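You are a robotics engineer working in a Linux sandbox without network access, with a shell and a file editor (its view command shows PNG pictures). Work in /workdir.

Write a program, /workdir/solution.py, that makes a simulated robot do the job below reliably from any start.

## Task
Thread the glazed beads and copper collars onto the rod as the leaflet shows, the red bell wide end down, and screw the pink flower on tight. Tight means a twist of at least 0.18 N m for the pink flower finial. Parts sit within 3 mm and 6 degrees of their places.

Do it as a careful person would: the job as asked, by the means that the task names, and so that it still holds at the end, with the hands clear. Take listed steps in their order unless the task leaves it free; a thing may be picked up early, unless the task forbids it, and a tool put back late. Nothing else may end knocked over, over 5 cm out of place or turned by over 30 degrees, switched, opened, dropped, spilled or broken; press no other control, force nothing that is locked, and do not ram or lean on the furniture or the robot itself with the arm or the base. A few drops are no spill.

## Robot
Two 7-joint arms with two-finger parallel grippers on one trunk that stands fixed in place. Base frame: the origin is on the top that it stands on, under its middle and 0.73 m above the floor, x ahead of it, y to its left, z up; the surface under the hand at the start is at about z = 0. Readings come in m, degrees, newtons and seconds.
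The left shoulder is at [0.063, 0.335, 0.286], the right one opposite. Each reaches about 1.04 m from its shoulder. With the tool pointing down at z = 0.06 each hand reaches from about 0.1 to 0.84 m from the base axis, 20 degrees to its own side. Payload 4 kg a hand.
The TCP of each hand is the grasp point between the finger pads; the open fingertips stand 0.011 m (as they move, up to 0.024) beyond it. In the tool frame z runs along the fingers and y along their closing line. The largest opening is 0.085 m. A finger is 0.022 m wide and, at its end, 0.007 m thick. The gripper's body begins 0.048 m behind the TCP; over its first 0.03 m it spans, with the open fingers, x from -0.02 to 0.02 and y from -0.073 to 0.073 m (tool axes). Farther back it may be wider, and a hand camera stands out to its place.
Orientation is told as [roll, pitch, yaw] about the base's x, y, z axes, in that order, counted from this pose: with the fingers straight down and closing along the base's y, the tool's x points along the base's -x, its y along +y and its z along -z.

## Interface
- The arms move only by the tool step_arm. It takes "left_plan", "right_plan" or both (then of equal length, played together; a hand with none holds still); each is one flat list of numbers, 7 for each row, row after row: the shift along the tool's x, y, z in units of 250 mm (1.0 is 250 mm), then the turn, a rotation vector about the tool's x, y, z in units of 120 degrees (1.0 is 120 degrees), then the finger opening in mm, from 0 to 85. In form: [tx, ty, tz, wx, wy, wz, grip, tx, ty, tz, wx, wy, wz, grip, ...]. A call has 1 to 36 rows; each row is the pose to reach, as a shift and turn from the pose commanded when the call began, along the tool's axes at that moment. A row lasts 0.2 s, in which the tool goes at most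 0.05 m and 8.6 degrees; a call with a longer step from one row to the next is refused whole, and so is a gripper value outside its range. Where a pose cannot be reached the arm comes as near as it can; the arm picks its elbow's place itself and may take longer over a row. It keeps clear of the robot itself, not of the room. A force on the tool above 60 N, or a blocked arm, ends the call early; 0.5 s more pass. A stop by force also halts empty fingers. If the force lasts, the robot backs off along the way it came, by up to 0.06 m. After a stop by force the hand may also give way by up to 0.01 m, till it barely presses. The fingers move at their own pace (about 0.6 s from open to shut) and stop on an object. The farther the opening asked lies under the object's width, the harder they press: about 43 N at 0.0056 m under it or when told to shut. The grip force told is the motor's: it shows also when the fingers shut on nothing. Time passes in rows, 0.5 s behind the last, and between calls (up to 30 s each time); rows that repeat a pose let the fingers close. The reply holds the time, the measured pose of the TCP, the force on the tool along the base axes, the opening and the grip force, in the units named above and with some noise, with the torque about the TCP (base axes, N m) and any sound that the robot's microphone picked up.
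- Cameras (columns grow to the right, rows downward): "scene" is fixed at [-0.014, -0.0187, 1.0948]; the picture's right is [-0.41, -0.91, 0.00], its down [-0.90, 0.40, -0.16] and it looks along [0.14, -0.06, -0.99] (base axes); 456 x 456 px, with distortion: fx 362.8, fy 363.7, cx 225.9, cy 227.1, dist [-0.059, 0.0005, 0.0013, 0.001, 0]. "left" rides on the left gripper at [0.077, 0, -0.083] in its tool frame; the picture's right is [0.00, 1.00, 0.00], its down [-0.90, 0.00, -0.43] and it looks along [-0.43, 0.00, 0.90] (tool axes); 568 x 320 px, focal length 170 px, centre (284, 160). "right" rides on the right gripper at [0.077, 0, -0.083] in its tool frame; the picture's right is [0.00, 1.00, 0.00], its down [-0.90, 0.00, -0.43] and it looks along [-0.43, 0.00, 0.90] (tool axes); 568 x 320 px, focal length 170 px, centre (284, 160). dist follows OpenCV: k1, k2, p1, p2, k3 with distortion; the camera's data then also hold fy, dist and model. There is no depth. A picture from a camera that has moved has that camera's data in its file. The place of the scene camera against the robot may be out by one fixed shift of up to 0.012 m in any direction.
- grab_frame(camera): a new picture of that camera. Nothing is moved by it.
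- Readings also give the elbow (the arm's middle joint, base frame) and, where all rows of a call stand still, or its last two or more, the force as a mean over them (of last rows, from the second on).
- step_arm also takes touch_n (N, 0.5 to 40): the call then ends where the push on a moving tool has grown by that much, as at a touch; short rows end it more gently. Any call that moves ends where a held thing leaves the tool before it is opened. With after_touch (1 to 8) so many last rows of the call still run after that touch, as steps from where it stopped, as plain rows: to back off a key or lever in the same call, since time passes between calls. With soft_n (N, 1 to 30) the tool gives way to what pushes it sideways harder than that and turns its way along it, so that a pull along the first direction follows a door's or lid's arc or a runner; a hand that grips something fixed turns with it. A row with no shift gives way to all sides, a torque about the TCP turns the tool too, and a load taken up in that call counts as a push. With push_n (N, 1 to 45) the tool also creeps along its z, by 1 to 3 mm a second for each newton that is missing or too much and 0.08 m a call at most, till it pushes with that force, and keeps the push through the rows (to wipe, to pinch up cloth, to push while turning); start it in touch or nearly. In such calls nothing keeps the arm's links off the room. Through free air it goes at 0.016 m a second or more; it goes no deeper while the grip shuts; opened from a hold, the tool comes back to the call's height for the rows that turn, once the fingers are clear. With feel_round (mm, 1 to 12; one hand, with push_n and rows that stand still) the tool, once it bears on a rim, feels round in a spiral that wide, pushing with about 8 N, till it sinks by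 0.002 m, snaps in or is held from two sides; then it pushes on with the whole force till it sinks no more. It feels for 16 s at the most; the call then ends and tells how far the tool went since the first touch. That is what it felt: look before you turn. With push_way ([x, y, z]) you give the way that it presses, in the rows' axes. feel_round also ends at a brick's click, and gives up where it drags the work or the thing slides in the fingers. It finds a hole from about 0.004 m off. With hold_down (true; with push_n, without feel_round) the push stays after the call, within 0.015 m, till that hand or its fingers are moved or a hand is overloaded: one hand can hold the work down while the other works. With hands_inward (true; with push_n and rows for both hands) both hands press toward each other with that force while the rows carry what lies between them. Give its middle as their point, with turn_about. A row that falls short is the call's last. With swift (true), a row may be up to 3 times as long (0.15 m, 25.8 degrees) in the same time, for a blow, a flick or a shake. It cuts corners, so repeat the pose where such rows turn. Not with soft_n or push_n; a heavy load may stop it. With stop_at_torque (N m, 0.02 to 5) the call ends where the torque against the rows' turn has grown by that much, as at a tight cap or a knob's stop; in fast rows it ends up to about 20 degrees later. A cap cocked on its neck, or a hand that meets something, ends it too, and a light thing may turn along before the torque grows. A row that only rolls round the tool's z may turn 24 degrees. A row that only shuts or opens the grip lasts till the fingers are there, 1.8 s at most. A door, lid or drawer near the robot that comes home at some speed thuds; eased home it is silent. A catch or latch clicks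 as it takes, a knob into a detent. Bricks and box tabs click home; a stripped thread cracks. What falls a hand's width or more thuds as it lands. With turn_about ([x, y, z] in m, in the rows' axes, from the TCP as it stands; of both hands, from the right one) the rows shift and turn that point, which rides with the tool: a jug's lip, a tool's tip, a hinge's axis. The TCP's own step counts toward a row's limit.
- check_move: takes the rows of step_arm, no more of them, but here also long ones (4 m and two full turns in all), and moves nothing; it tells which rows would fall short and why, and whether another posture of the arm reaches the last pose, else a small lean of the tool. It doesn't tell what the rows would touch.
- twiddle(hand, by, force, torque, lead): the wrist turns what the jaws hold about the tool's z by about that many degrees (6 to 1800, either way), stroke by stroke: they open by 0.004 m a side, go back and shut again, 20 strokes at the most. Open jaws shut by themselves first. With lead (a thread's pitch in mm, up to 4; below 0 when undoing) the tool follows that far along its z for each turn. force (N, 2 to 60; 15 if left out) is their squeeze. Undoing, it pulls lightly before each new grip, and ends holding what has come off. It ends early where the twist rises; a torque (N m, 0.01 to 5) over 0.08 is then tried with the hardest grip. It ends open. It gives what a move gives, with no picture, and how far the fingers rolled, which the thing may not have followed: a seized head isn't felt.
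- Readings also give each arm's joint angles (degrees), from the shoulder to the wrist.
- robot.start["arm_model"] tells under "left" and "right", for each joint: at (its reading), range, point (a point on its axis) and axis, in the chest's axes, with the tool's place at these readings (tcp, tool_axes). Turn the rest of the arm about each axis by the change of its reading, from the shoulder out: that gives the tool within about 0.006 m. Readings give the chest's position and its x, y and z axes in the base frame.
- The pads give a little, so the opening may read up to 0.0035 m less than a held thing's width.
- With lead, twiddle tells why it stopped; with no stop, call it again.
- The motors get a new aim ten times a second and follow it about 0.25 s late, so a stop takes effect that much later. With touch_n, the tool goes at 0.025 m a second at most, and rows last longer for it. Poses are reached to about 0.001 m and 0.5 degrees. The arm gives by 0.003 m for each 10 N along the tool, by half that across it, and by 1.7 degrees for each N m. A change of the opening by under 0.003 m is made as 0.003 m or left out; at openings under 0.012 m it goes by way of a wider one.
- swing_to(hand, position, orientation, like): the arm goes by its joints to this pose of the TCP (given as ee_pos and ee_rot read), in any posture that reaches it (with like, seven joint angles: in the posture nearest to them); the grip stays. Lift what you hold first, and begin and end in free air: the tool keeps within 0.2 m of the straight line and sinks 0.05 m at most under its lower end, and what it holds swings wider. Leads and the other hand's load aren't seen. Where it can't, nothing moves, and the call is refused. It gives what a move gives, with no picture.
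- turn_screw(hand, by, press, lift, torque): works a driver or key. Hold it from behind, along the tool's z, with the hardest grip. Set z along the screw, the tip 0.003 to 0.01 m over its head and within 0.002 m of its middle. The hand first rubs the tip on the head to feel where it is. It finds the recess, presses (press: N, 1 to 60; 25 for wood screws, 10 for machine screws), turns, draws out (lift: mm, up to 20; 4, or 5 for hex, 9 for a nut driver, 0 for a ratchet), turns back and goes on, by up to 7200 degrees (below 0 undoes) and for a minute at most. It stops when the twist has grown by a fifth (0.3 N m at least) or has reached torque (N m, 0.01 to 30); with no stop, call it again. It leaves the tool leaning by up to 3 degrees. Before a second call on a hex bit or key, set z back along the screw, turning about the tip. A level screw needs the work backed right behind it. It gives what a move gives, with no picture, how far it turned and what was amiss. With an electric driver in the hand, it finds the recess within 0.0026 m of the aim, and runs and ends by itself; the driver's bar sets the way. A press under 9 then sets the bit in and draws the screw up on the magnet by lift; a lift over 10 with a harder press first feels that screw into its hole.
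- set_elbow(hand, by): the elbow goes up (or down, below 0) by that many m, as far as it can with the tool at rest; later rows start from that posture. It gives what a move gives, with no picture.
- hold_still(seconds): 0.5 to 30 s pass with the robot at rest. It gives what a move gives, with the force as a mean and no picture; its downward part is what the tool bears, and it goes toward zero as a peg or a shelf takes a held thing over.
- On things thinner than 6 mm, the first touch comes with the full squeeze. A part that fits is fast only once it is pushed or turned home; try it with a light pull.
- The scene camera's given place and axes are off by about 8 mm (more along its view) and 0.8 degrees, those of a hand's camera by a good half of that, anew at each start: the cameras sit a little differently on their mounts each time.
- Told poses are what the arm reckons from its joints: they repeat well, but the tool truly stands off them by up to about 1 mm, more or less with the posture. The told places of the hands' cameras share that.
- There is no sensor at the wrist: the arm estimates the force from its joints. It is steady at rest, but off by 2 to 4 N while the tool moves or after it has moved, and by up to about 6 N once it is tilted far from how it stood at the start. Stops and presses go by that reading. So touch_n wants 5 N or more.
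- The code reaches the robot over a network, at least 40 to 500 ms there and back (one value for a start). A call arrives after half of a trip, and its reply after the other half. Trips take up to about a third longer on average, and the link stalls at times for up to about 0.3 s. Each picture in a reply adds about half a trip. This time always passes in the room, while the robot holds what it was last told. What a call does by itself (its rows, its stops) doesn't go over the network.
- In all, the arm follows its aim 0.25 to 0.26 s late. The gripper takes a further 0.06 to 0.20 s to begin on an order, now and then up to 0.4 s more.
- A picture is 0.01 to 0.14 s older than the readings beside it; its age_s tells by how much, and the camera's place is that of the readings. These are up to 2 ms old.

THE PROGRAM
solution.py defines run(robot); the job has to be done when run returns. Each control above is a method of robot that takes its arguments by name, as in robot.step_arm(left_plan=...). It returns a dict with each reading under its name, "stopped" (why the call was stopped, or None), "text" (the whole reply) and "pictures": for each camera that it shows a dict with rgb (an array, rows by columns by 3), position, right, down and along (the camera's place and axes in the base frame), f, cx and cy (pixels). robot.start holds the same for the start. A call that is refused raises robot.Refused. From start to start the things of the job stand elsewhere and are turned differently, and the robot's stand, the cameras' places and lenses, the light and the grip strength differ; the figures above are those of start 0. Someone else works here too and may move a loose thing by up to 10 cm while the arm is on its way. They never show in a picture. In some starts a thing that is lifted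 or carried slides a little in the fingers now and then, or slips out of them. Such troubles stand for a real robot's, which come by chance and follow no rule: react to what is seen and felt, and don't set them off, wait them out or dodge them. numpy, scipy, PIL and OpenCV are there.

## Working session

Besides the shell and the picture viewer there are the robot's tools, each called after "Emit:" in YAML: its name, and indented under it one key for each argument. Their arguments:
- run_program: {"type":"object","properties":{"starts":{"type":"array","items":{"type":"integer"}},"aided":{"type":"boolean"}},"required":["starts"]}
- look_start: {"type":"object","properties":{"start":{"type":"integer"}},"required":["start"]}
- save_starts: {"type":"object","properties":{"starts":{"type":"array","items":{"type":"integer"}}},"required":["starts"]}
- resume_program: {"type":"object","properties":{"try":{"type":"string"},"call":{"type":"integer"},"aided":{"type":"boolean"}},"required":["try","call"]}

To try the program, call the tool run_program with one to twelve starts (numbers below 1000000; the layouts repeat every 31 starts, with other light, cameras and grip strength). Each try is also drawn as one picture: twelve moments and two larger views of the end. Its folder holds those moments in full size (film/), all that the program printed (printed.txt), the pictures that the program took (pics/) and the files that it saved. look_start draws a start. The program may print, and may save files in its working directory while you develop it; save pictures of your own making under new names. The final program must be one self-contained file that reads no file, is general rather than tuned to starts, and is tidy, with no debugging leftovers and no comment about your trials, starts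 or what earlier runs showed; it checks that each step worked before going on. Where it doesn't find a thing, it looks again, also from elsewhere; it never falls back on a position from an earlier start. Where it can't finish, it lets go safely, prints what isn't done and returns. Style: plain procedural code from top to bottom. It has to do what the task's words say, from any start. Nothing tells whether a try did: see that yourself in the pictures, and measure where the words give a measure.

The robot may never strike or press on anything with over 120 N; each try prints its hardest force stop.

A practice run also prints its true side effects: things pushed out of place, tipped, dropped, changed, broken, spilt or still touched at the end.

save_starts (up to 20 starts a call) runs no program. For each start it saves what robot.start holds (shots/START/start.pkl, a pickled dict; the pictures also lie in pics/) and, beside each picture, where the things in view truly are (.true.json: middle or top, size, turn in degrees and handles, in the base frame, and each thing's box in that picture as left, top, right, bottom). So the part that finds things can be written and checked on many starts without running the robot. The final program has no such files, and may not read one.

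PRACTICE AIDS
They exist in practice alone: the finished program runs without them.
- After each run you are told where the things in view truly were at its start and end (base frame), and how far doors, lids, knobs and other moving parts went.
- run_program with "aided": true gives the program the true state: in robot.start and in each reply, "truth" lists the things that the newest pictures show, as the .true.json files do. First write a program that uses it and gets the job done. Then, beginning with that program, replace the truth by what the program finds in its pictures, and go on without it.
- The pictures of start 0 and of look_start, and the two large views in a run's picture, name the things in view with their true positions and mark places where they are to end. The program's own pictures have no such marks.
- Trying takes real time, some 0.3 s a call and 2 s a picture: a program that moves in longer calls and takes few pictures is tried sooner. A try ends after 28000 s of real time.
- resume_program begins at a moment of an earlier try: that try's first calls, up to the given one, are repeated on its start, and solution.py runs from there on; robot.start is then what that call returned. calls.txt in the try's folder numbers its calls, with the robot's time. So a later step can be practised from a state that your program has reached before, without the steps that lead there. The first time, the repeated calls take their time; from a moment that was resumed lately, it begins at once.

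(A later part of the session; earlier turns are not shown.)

Emit:
run_program:
  starts: [116,117,118,119,120,121,122,126,127,133,140,141]
  aided: false

```text
start 116: the program ran to its end; ended at 866 s after 353 calls; force stops 0; side effects: none; picture: runs/030_start116/film.png
truly, at the start (base frame, m): blue fluted bead middle [0.362, 0.155, 0.014], turned 56.0 degrees; copper collar middle [0.233, 0.088, 0.006], turned 160.0 degrees; yellow round bead middle [0.193, -0.334, 0.019], turned 58.0 degrees; green flat bead middle [0.171, -0.1, 0.008], turned 95.0 degrees; red bell bead middle [0.504, -0.271, 0.014], turned 39.0 degrees; white grooved bead middle [0.207, 0.19, 0.012], turned -47.0 degrees; copper collar middle [0.486, -0.027, 0.006], turned 158.0 degrees; purple barrel bead middle [0.377, -0.387, 0.013], turned -29.0 degrees; orange small bead middle [0.373, -0.271, 0.009], turned 137.0 degrees; pink flower finial middle [0.171, 0.297, 0.013], turned -91.0 degrees; glaze jar middle [0.645, -0.31, 0.053], turned -90.0 degrees; glaze jar middle [0.645, -0.425, 0.053], turned -104.0 degrees; glaze jar middle [0.63, -0.195, 0.053], turned -76.0 degrees; totem leaflet middle [0.6, 0.229, 0.133], turned -94.0 degrees; totem base middle [0.31, -0.095, 0.128], turned -90.0 degrees
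truly, at the end (base frame, m): blue fluted bead middle [0.309, -0.096, 0.046], turned 2.0 degrees; yellow round bead middle [0.31, -0.096, 0.09], turned 72.0 degrees; green flat bead middle [0.31, -0.097, 0.117], turned -50.0 degrees; red bell bead middle [0.31, -0.096, 0.15], turned -65.0 degrees; white grooved bead middle [0.31, -0.096, 0.176], turned -103.0 degrees; purple barrel bead middle [0.31, -0.097, 0.211], turned 35.0 degrees; orange small bead middle [0.31, -0.096, 0.233], turned 12.0 degrees; pink flower finial middle [0.31, -0.096, 0.255], turned 21.0 degrees
The totem is built and the flower is tight.

start 117: the program ran to its end; ended at 946 s after 350 calls; force stops 0; side effects: none; picture: runs/030_start117/film.png
truly, at the start (base frame, m): blue fluted bead middle [0.379, 0.369, 0.014], turned 1.0 degrees; copper collar middle [0.183, -0.087, 0.006], turned -165.0 degrees; yellow round bead middle [0.46, -0.159, 0.019], turned -24.0 degrees; green flat bead middle [0.138, 0.079, 0.008], turned -26.0 degrees; copper collar middle [0.411, -0.285, 0.006], turned -171.0 degrees; red bell bead middle [0.397, -0.37, 0.014], turned 4.0 degrees; white grooved bead middle [0.306, 0.332, 0.012], turned -6.0 degrees; copper collar middle [0.213, -0.235, 0.006], turned 25.0 degrees; purple barrel bead middle [0.137, -0.249, 0.013], turned 124.0 degrees; orange small bead middle [0.485, -0.074, 0.009], turned -77.0 degrees; pink flower finial middle [0.308, 0.226, 0.013], turned -92.0 degrees; totem leaflet middle [0.561, 0.213, 0.133], turned -89.0 degrees; totem base middle [0.31, -0.095, 0.128], turned -90.0 degrees; glaze jar middle [0.63, -0.195, 0.053], turned -76.0 degrees
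truly, at the end (base frame, m): blue fluted bead middle [0.311, -0.096, 0.046], turned -79.0 degrees; yellow round bead middle [0.311, -0.095, 0.09], turned -145.0 degrees; green flat bead middle [0.311, -0.096, 0.117], turned 134.0 degrees; red bell bead middle [0.31, -0.096, 0.15], turned 64.0 degrees; white grooved bead middle [0.309, -0.095, 0.176], turned -42.0 degrees; purple barrel bead middle [0.309, -0.095, 0.212], turned 103.0 degrees; orange small bead middle [0.31, -0.095, 0.233], turned 163.0 degrees; pink flower finial middle [0.31, -0.095, 0.255], turned 168.0 degrees
step 7, white: the fingers met something on the way to it
The totem is built and the flower is tight.

start 118: the program ran to its end; ended at 976 s after 364 calls; force stops 0; side effects: none; picture: runs/030_start118/film.png
truly, at the start (base frame, m): blue fluted bead middle [0.339, 0.29, 0.014], turned -42.0 degrees; copper collar middle [0.135, -0.017, 0.006], turned 34.0 degrees; yellow round bead middle [-0.003, 0.117, 0.019], turned 75.0 degrees; green flat bead middle [0.459, 0.505, 0.008], turned -167.0 degrees; copper collar middle [0.167, 0.27, 0.006], turned 155.0 degrees; red bell bead middle [0.207, 0.021, 0.014], turned -124.0 degrees; white grooved bead middle [0.435, 0.081, 0.012], turned 64.0 degrees; copper collar middle [0.418, -0.067, 0.006], turned 17.0 degrees; purple barrel bead middle [0.17, -0.187, 0.013], turned 45.0 degrees; orange small bead middle [0.661, 0.399, 0.009], turned 113.0 degrees; pink flower finial middle [0.493, 0.324, 0.013], turned -114.0 degrees; totem base middle [0.293, 0.138, 0.128], turned -135.0 degrees; glaze jar middle [0.449, -0.159, 0.053], turned -121.0 degrees; totem leaflet middle [0.679, 0.109, 0.133], turned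 -136.0 degrees; glaze jar middle [0.378, -0.251, 0.053], turned -135.0 degrees
truly, at the end (base frame, m): blue fluted bead middle [0.293, 0.138, 0.046], turned -61.0 degrees; yellow round bead middle [0.294, 0.138, 0.09], turned -147.0 degrees; green flat bead middle [0.293, 0.138, 0.117], turned 132.0 degrees; red bell bead middle [0.293, 0.139, 0.15], turned 55.0 degrees; white grooved bead middle [0.293, 0.138, 0.175], turned -87.0 degrees; purple barrel bead middle [0.293, 0.137, 0.211], turned 55.0 degrees; orange small bead middle [0.294, 0.138, 0.233], turned 55.0 degrees; pink flower finial middle [0.293, 0.138, 0.255], turned 112.0 degrees
step 5, collar: it is not in the fingers
The totem is built and the flower is tight.

start 119: the program ran to its end; ended at 771 s after 327 calls; force stops 0; side effects: none; picture: runs/030_start119/film.png
truly, at the start (base frame, m): blue fluted bead middle [0.491, 0.321, 0.014], turned 89.0 degrees; copper collar middle [0.137, -0.099, 0.006], turned -70.0 degrees; yellow round bead middle [0.153, 0.26, 0.019], turned 10.0 degrees; green flat bead middle [0.433, 0.216, 0.008], turned 52.0 degrees; copper collar middle [0.328, -0.027, 0.006], turned -94.0 degrees; red bell bead middle [0.007, 0.116, 0.014], turned 60.0 degrees; white grooved bead middle [0.297, 0.357, 0.012], turned 68.0 degrees; copper collar middle [0.178, 0.016, 0.006], turned -130.0 degrees; purple barrel bead middle [0.105, 0.069, 0.013], turned 140.0 degrees; orange small bead middle [0.374, 0.513, 0.009], turned -145.0 degrees; pink flower finial middle [0.619, 0.36, 0.013], turned -86.0 degrees; totem base middle [0.293, 0.138, 0.128], turned -135.0 degrees; glaze jar middle [0.449, -0.159, 0.053], turned -121.0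 degrees; glaze jar middle [0.378, -0.251, 0.053], turned -135.0 degrees; totem leaflet middle [0.709, 0.156, 0.133], turned -129.0 degrees
truly, at the end (base frame, m): blue fluted bead middle [0.292, 0.138, 0.046], turned 46.0 degrees; yellow round bead middle [0.293, 0.139, 0.09], turned -92.0 degrees; green flat bead middle [0.293, 0.139, 0.117], turned 29.0 degrees; red bell bead middle [0.293, 0.138, 0.15], turned -164.0 degrees; white grooved bead middle [0.293, 0.138, 0.176], turned 33.0 degrees; purple barrel bead middle [0.293, 0.138, 0.211], turned -33.0 degrees; orange small bead middle [0.292, 0.139, 0.233], turned 141.0 degrees; pink flower finial middle [0.293, 0.138, 0.255], turned 120.0 degrees
The totem is built and the flower is tight.

start 120: the program ran to its end; ended at 810 s after 326 calls; force stops 0; side effects: none; picture: runs/030_start120/film.png
truly, at the start (base frame, m): blue fluted bead middle [0.258, 0.128, 0.014], turned 65.0 degrees; copper collar middle [0.176, -0.312, 0.006], turned -159.0 degrees; yellow round bead middle [0.334, -0.326, 0.019], turned 60.0 degrees; green flat bead middle [0.045, -0.106, 0.008], turned 76.0 degrees; copper collar middle [0.426, -0.214, 0.006], turned -37.0 degrees; red bell bead middle [-0.028, -0.225, 0.014], turned 162.0 degrees; white grooved bead middle [0.166, 0.042, 0.012], turned 81.0 degrees; purple barrel bead middle [0.173, -0.247, 0.013], turned 74.0 degrees; orange small bead middle [0.129, 0.139, 0.009], turned 91.0 degrees; pink flower finial middle [0.312, 0.285, 0.013], turned 82.0 degrees; glaze jar middle [0.545, -0.425, 0.053], turned -104.0 degrees; glaze jar middle [0.545, -0.31, 0.053], turned -90.0 degrees; totem leaflet middle [0.487, 0.13, 0.133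], turned -95.0 degrees; glaze jar middle [0.53, -0.195, 0.053], turned -76.0 degrees; totem base middle [0.21, -0.095, 0.128], turned -90.0 degrees
truly, at the end (base frame, m): blue fluted bead middle [0.211, -0.093, 0.046], turned -175.0 degrees; yellow round bead middle [0.211, -0.092, 0.09], turned 94.0 degrees; green flat bead middle [0.211, -0.093, 0.117], turned 160.0 degrees; red bell bead middle [0.21, -0.093, 0.15], turned 146.0 degrees; white grooved bead middle [0.211, -0.093, 0.176], turned 86.0 degrees; purple barrel bead middle [0.21, -0.093, 0.211], turned -132.0 degrees; orange small bead middle [0.21, -0.092, 0.233], turned -95.0 degrees; pink flower finial middle [0.21, -0.093, 0.255], turned 158.0 degrees
The totem is built and the flower is tight.

start 121: the program ran to its end; ended at 801 s after 331 calls; force stops 0; side effects: none; picture: runs/030_start121/film.png
truly, at the start (base frame, m): blue fluted bead middle [0.363, -0.041, 0.014], turned 83.0 degrees; copper collar middle [-0.017, -0.216, 0.006], turned 15.0 degrees; yellow round bead middle [0.412, -0.125, 0.019], turned -22.0 degrees; green flat bead middle [0.189, 0.294, 0.008], turned 133.0 degrees; copper collar middle [0.393, -0.237, 0.006], turned 78.0 degrees; red bell bead middle [-0.033, -0.329, 0.014], turned 19.0 degrees; white grooved bead middle [0.303, 0.218, 0.012], turned -100.0 degrees; copper collar middle [0.157, 0.054, 0.006], turned -11.0 degrees; purple barrel bead middle [0.213, -0.27, 0.013], turned 140.0 degrees; orange small bead middle [0.149, 0.177, 0.009], turned -110.0 degrees; pink flower finial middle [0.007, 0.152, 0.013], turned 139.0 degrees; totem leaflet middle [0.499, 0.237, 0.133], turned -92.0 degrees; glaze jar middle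 [0.545, -0.31, 0.053], turned -90.0 degrees; glaze jar middle [0.53, -0.195, 0.053], turned -76.0 degrees; glaze jar middle [0.545, -0.425, 0.053], turned -104.0 degrees; totem base middle [0.21, -0.095, 0.128], turned -90.0 degrees
truly, at the end (base frame, m): blue fluted bead middle [0.21, -0.096, 0.046], turned -106.0 degrees; yellow round bead middle [0.21, -0.095, 0.09], turned 177.0 degrees; green flat bead middle [0.21, -0.096, 0.117], turned 163.0 degrees; red bell bead middle [0.209, -0.095, 0.15], turned 168.0 degrees; white grooved bead middle [0.211, -0.095, 0.176], turned -140.0 degrees; purple barrel bead middle [0.21, -0.096, 0.212], turned 130.0 degrees; orange small bead middle [0.21, -0.095, 0.233], turned 89.0 degrees; pink flower finial middle [0.21, -0.096, 0.255], turned 39.0 degrees
The totem is built and the flower is tight.

start 122: the program ran to its end; ended at 801 s after 328 calls; force stops 0; side effects: none; picture: runs/030_start122/film.png
truly, at the start (base frame, m): blue fluted bead middle [0.43, 0.19, 0.014], turned 34.0 degrees; copper collar middle [0.352, -0.271, 0.006], turned 174.0 degrees; yellow round bead middle [0.287, 0.141, 0.019], turned -176.0 degrees; green flat bead middle [0.355, 0.059, 0.008], turned 38.0 degrees; copper collar middle [0.463, -0.022, 0.006], turned 167.0 degrees; red bell bead middle [0.421, -0.252, 0.014], turned -71.0 degrees; white grooved bead middle [0.198, 0.114, 0.012], turned -36.0 degrees; copper collar middle [0.155, -0.12, 0.006], turned -40.0 degrees; purple barrel bead middle [0.156, -0.36, 0.013], turned -99.0 degrees; orange small bead middle [0.455, 0.082, 0.009], turned 150.0 degrees; pink flower finial middle [0.372, 0.299, 0.013], turned -87.0 degrees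; totem leaflet middle [0.607, 0.161, 0.133], turned -89.0 degrees; totem base middle [0.31, -0.095, 0.128], turned -90.0 degrees; glaze jar middle [0.63, -0.195, 0.053], turned -76.0 degrees; glaze jar middle [0.645, -0.31, 0.053], turned -90.0 degrees
truly, at the end (base frame, m): blue fluted bead middle [0.31, -0.095, 0.046], turned 5.0 degrees; yellow round bead middle [0.31, -0.095, 0.09], turned 154.0 degrees; green flat bead middle [0.309, -0.095, 0.117], turned 18.0 degrees; red bell bead middle [0.311, -0.095, 0.15], turned 155.0 degrees; white grooved bead middle [0.31, -0.095, 0.176], turned -56.0 degrees; purple barrel bead middle [0.31, -0.096, 0.211], turned -99.0 degrees; orange small bead middle [0.31, -0.095, 0.233], turned 140.0 degrees; pink flower finial middle [0.31, -0.095, 0.255], turned 163.0 degrees
The totem is built and the flower is tight.

start 126: the program ran to its end; ended at 941 s after 356 calls; force stops 0; side effects: none; picture: runs/030_start126/film.png
truly, at the start (base frame, m): blue fluted bead middle [0.408, 0.031, 0.014], turned -2.0 degrees; copper collar middle [0.172, 0.206, 0.006], turned 9.0 degrees; yellow round bead middle [0.155, -0.141, 0.019], turned -158.0 degrees; green flat bead middle [0.474, 0.291, 0.008], turned -91.0 degrees; copper collar middle [0.059, 0.1, 0.006], turned -69.0 degrees; red bell bead middle [0.009, 0.195, 0.014], turned -8.0 degrees; white grooved bead middle [0.624, 0.327, 0.012], turned 79.0 degrees; copper collar middle [0.189, 0.259, 0.006], turned 169.0 degrees; purple barrel bead middle [0.192, 0.047, 0.013], turned -167.0 degrees; orange small bead middle [0.475, 0.412, 0.009], turned 133.0 degrees; pink flower finial middle [0.312, 0.334, 0.013], turned -76.0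 degrees; glaze jar middle [0.449, -0.159, 0.053], turned -121.0 degrees; totem base middle [0.293, 0.138, 0.128], turned -135.0 degrees; glaze jar middle [0.378, -0.251, 0.053], turned -135.0 degrees; glaze jar middle [0.297, -0.332, 0.053], turned -149.0 degrees; totem leaflet middle [0.708, 0.149, 0.133], turned -133.0 degrees
truly, at the end (base frame, m): blue fluted bead middle [0.293, 0.137, 0.046], turned 168.0 degrees; yellow round bead middle [0.293, 0.137, 0.09], turned -145.0 degrees; green flat bead middle [0.294, 0.138, 0.117], turned -148.0 degrees; copper collar middle [0.294, 0.138, 0.193], turned 63.0 degrees; red bell bead middle [0.294, 0.138, 0.15], turned -156.0 degrees; white grooved bead middle [0.293, 0.138, 0.176], turned 29.0 degrees; purple barrel bead middle [0.293, 0.138, 0.211], turned 4.0 degrees; orange small bead middle [0.293, 0.138, 0.233], turned 82.0 degrees; pink flower finial middle [0.293, 0.138, 0.255], turned 172.0 degrees
step 3, yellow: the fingers met something on the way to it
The totem is built and the flower is tight.

start 127: the program ran to its end; ended at 912 s after 359 calls; force stops 0; side effects: none; picture: runs/030_start127/film.png
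truly, at the start (base frame, m): blue fluted bead middle [0.247, 0.327, 0.014], turned 31.0 degrees; copper collar middle [0.249, -0.323, 0.006], turned -109.0 degrees; yellow round bead middle [0.359, -0.262, 0.019], turned -58.0 degrees; green flat bead middle [0.289, 0.195, 0.008], turned -56.0 degrees; copper collar middle [0.449, -0.17, 0.006], turned -105.0 degrees; red bell bead middle [0.446, -0.257, 0.014], turned 141.0 degrees; white grooved bead middle [0.145, -0.159, 0.012], turned 28.0 degrees; copper collar middle [0.116, -0.091, 0.006], turned -44.0 degrees; purple barrel bead middle [0.157, -0.396, 0.013], turned 170.0 degrees; orange small bead middle [0.452, 0.218, 0.009], turned 138.0 degrees; pink flower finial middle [0.409, 0.324, 0.013], turned 136.0 degrees; totem leaflet middle [0.607, 0.174, 0.133], turned -89.0 degrees; totem base middle [0.31, -0.095, 0.128], turned -90.0 degrees; glaze jar middle [0.645, -0.31, 0.053], turned -90.0 degrees; glaze jar middle [0.63, -0.195, 0.053], turned -76.0 degrees; glaze jar middle [0.645, -0.425, 0.053], turned -104.0 degrees
truly, at the end (base frame, m): blue fluted bead middle [0.309, -0.095, 0.046], turned -129.0 degrees; yellow round bead middle [0.309, -0.095, 0.09], turned -165.0 degrees; green flat bead middle [0.31, -0.095, 0.117], turned -108.0 degrees; red bell bead middle [0.31, -0.094, 0.15], turned 14.0 degrees; white grooved bead middle [0.31, -0.095, 0.176], turned -4.0 degrees; purple barrel bead middle [0.31, -0.095, 0.211], turned -26.0 degrees; orange small bead middle [0.31, -0.094, 0.233], turned 95.0 degrees; pink flower finial middle [0.31, -0.095, 0.255], turned -49.0 degrees
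step 5, collar: it is not in the fingers
The totem is built and the flower is tight.

start 133: the program ran to its end; ended at 1030 s after 375 calls; force stops 0; side effects: none; picture: runs/030_start133/film.png
truly, at the start (base frame, m): blue fluted bead middle [0.402, 0.247, 0.014], turned 66.0 degrees; copper collar middle [0.504, -0.388, 0.006], turned 38.0 degrees; yellow round bead middle [0.245, -0.271, 0.019], turned 94.0 degrees; green flat bead middle [0.155, -0.141, 0.008], turned -70.0 degrees; copper collar middle [0.332, -0.411, 0.006], turned 109.0 degrees; red bell bead middle [0.358, -0.251, 0.014], turned -150.0 degrees; white grooved bead middle [0.325, 0.19, 0.012], turned 171.0 degrees; copper collar middle [0.435, -0.363, 0.006], turned 27.0 degrees; purple barrel bead middle [0.256, -0.398, 0.013], turned 39.0 degrees; orange small bead middle [0.211, 0.109, 0.009], turned 116.0 degrees; pink flower finial middle [0.343, 0.356, 0.013], turned 175.0 degrees; totem leaflet middle [0.604, 0.169, 0.133], turned -89.0 degrees; glaze jar middle [0.645, -0.31, 0.053], turned -90.0 degrees; glaze jar middle [0.63, -0.195, 0.053], turned -76.0 degrees; glaze jar middle [0.645, -0.425, 0.053], turned -104.0 degrees; totem base middle [0.31, -0.095, 0.128], turned -90.0 degrees
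truly, at the end (base frame, m): blue fluted bead middle [0.31, -0.096, 0.046], turned 36.0 degrees; yellow round bead middle [0.31, -0.096, 0.09], turned 3.0 degrees; green flat bead middle [0.31, -0.096, 0.117], turned -83.0 degrees; red bell bead middle [0.31, -0.096, 0.15], turned 59.0 degrees; white grooved bead middle [0.309, -0.095, 0.176], turned 149.0 degrees; purple barrel bead middle [0.31, -0.095, 0.211], turned 8.0 degrees; orange small bead middle [0.31, -0.095, 0.233], turned 93.0 degrees; pink flower finial middle [0.31, -0.095, 0.255], turned 49.0 degrees
step 8, collar: it is not in the fingers
The totem is built and the flower is tight.

start 140: the program ran to its end; ended at 856 s after 348 calls; force stops 0; side effects: none; picture: runs/030_start140/film.png
truly, at the start (base frame, m): blue fluted bead middle [0.463, 0.232, 0.014], turned 124.0 degrees; copper collar middle [0.201, -0.142, 0.006], turned -107.0 degrees; yellow round bead middle [0.071, -0.058, 0.019], turned -140.0 degrees; green flat bead middle [0.566, 0.268, 0.008], turned -144.0 degrees; copper collar middle [0.146, -0.192, 0.006], turned -33.0 degrees; red bell bead middle [0.161, -0.022, 0.014], turned 175.0 degrees; white grooved bead middle [0.309, 0.313, 0.012], turned -169.0 degrees; copper collar middle [0.011, 0.092, 0.006], turned -34.0 degrees; purple barrel bead middle [0.277, -0.082, 0.013], turned -40.0 degrees; orange small bead middle [0.572, 0.473, 0.009], turned 58.0 degrees; pink flower finial middle [0.55, 0.378, 0.013], turned 22.0 degrees; glaze jar middle [0.449, -0.159, 0.053], turned -121.0 degrees; glaze jar middle [0.378, -0.251, 0.053], turned -135.0 degrees; totem leaflet middle [0.686, 0.116, 0.133], turned -134.0 degrees;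 totem base middle [0.293, 0.138, 0.128], turned -135.0 degrees; glaze jar middle [0.297, -0.332, 0.053], turned -149.0 degrees
truly, at the end (base frame, m): blue fluted bead middle [0.293, 0.137, 0.046], turned 68.0 degrees; yellow round bead middle [0.293, 0.139, 0.09], turned -78.0 degrees; green flat bead middle [0.294, 0.138, 0.117], turned 132.0 degrees; red bell bead middle [0.293, 0.137, 0.15], turned -146.0 degrees; white grooved bead middle [0.293, 0.138, 0.176], turned 170.0 degrees; purple barrel bead middle [0.293, 0.138, 0.212], turned -41.0 degrees; orange small bead middle [0.294, 0.138, 0.233], turned -3.0 degrees; pink flower finial middle [0.293, 0.138, 0.255], turned -81.0 degrees
step 3, yellow: it is not where it was seen
The totem is built and the flower is tight.

start 141: the program ran to its end; ended at 885 s after 332 calls; force stops 0; side effects: none; picture: runs/030_start141/film.png
truly, at the start (base frame, m): blue fluted bead middle [0.225, 0.03, 0.014], turned 69.0 degrees; copper collar middle [0.151, -0.293, 0.006], turned 135.0 degrees; yellow round bead middle [0.165, -0.374, 0.019], turned -1.0 degrees; green flat bead middle [0.17, 0.139, 0.008], turned -82.0 degrees; copper collar middle [0.349, -0.452, 0.006], turned -44.0 degrees; red bell bead middle [0.296, -0.392, 0.014], turned 81.0 degrees; white grooved bead middle [0.302, -0.011, 0.012], turned 166.0 degrees; purple barrel bead middle [0.077, -0.124, 0.013], turned -83.0 degrees; orange small bead middle [0.283, -0.313, 0.009], turned 17.0 degrees; pink flower finial middle [0.308, 0.154, 0.013], turned 16.0 degrees; totem leaflet middle [0.547, 0.149, 0.133], turned -88.0 degrees; glaze jar middle [0.595, -0.475, 0.053], turned -104.0 degrees;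 glaze jar middle [0.58, -0.245, 0.053], turned -76.0 degrees; glaze jar middle [0.595, -0.36, 0.053], turned -90.0 degrees; totem base middle [0.26, -0.145, 0.128], turned -90.0 degrees
truly, at the end (base frame, m): blue fluted bead middle [0.26, -0.146, 0.046], turned -121.0 degrees; yellow round bead middle [0.26, -0.146, 0.09], turned 17.0 degrees; green flat bead middle [0.26, -0.146, 0.117], turned -123.0 degrees; red bell bead middle [0.26, -0.146, 0.15], turned 149.0 degrees; white grooved bead middle [0.26, -0.146, 0.176], turned 126.0 degrees; purple barrel bead middle [0.26, -0.146, 0.211], turned -84.0 degrees; orange small bead middle [0.259, -0.146, 0.233], turned -4.0 degrees; pink flower finial middle [0.26, -0.145, 0.255], turned -99.0 degrees
The totem is built and the flower is tight.
```

```bash
cd /workdir; md5sum solution.py runs/030_start141/solution.py; python - <<'E'
import glob,re
from PIL import Image, ImageDraw
A={'step_arm':'s','grab_frame':'G','swing_to':'W','check_move':'c','hold_still':'H','twiddle':'T'}
W=Image.new('RGB',(1440,720))
for i,d in enumerate(sorted(glob.glob('runs/030_*'))):
    C=[l.split() for l in open(d+'/calls.txt') if l[0].isdigit()]
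    S=''.join(A.get(c[3],'?') for c in C)
    T=[l.strip() for l in open(d+'/printed.txt') if l.startswith('step')]
    for t,m in zip(T,re.finditer('H',S)): print(d[9:],t[:48].ljust(48),S[m.start()-16:m.start()])
    f=sorted(glob.glob(d+'/pics/*.png'))[-1]
    x=Image.open(f).crop((244,0,324,120)).resize((240,360),Image.LANCZOS).rotate(180); ImageDraw.Draw(x).text((3,3),d[9:],fill='red')
    W.paste(x,(i%6*240,i//6*360))
W.save('work/a.png')
E
```

```text
e3924e0bf5c86ab991cac49c455e2974  solution.py
e3924e0bf5c86ab991cac49c455e2974  runs/030_start141/solution.py
start117 step 7, white: the fingers met something on the  sGsGsssssGsWcsGs
start118 step 5, collar: it is not in the fingers         GsssssGsWWcsGsss
start126 step 3, yellow: the fingers met something on the GsGsssssGsWWcsGs
start127 step 5, collar: it is not in the fingers         ssssGsWWcsGsssss
start133 step 8, collar: it is not in the fingers         ssssGsWWcsGsssss
start140 step 3, yellow: it is not where it was seen      GsGsGsssssGsWcsG
```

View /workdir/work/a.png

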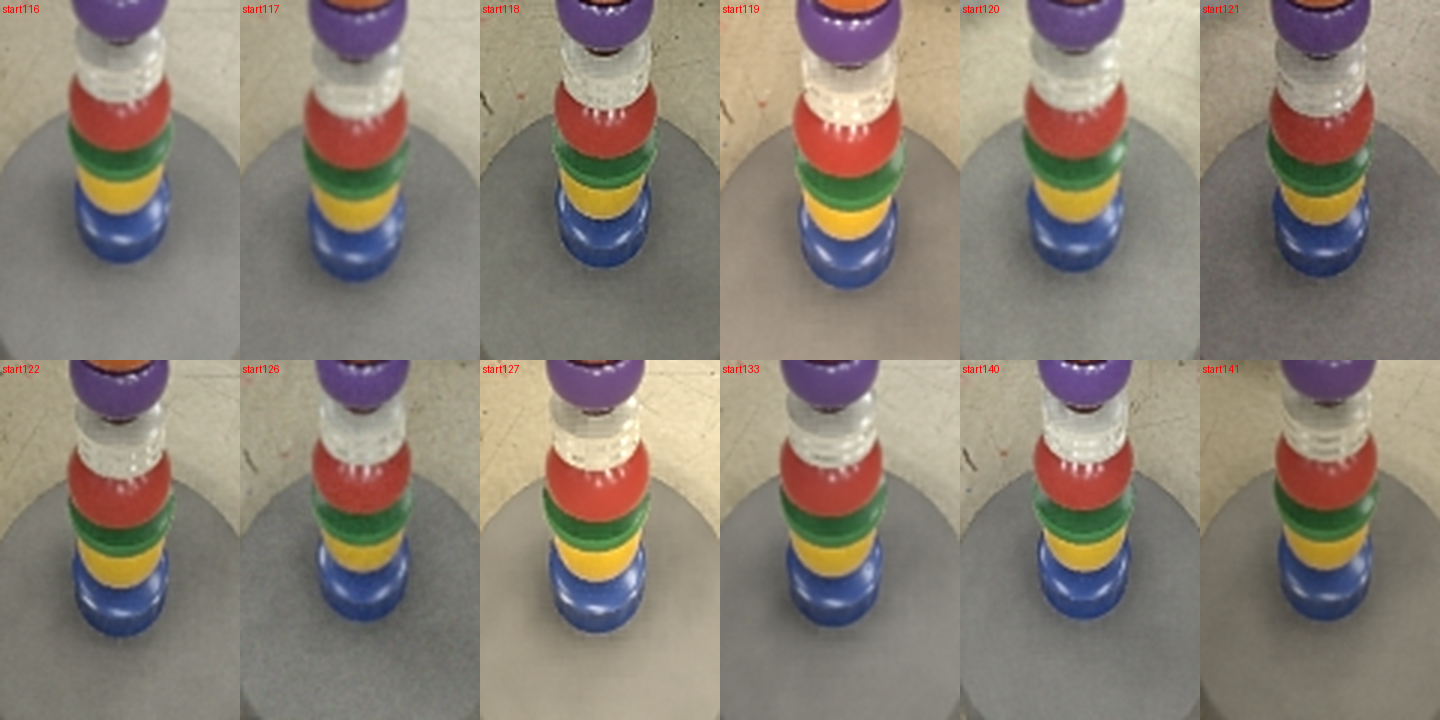

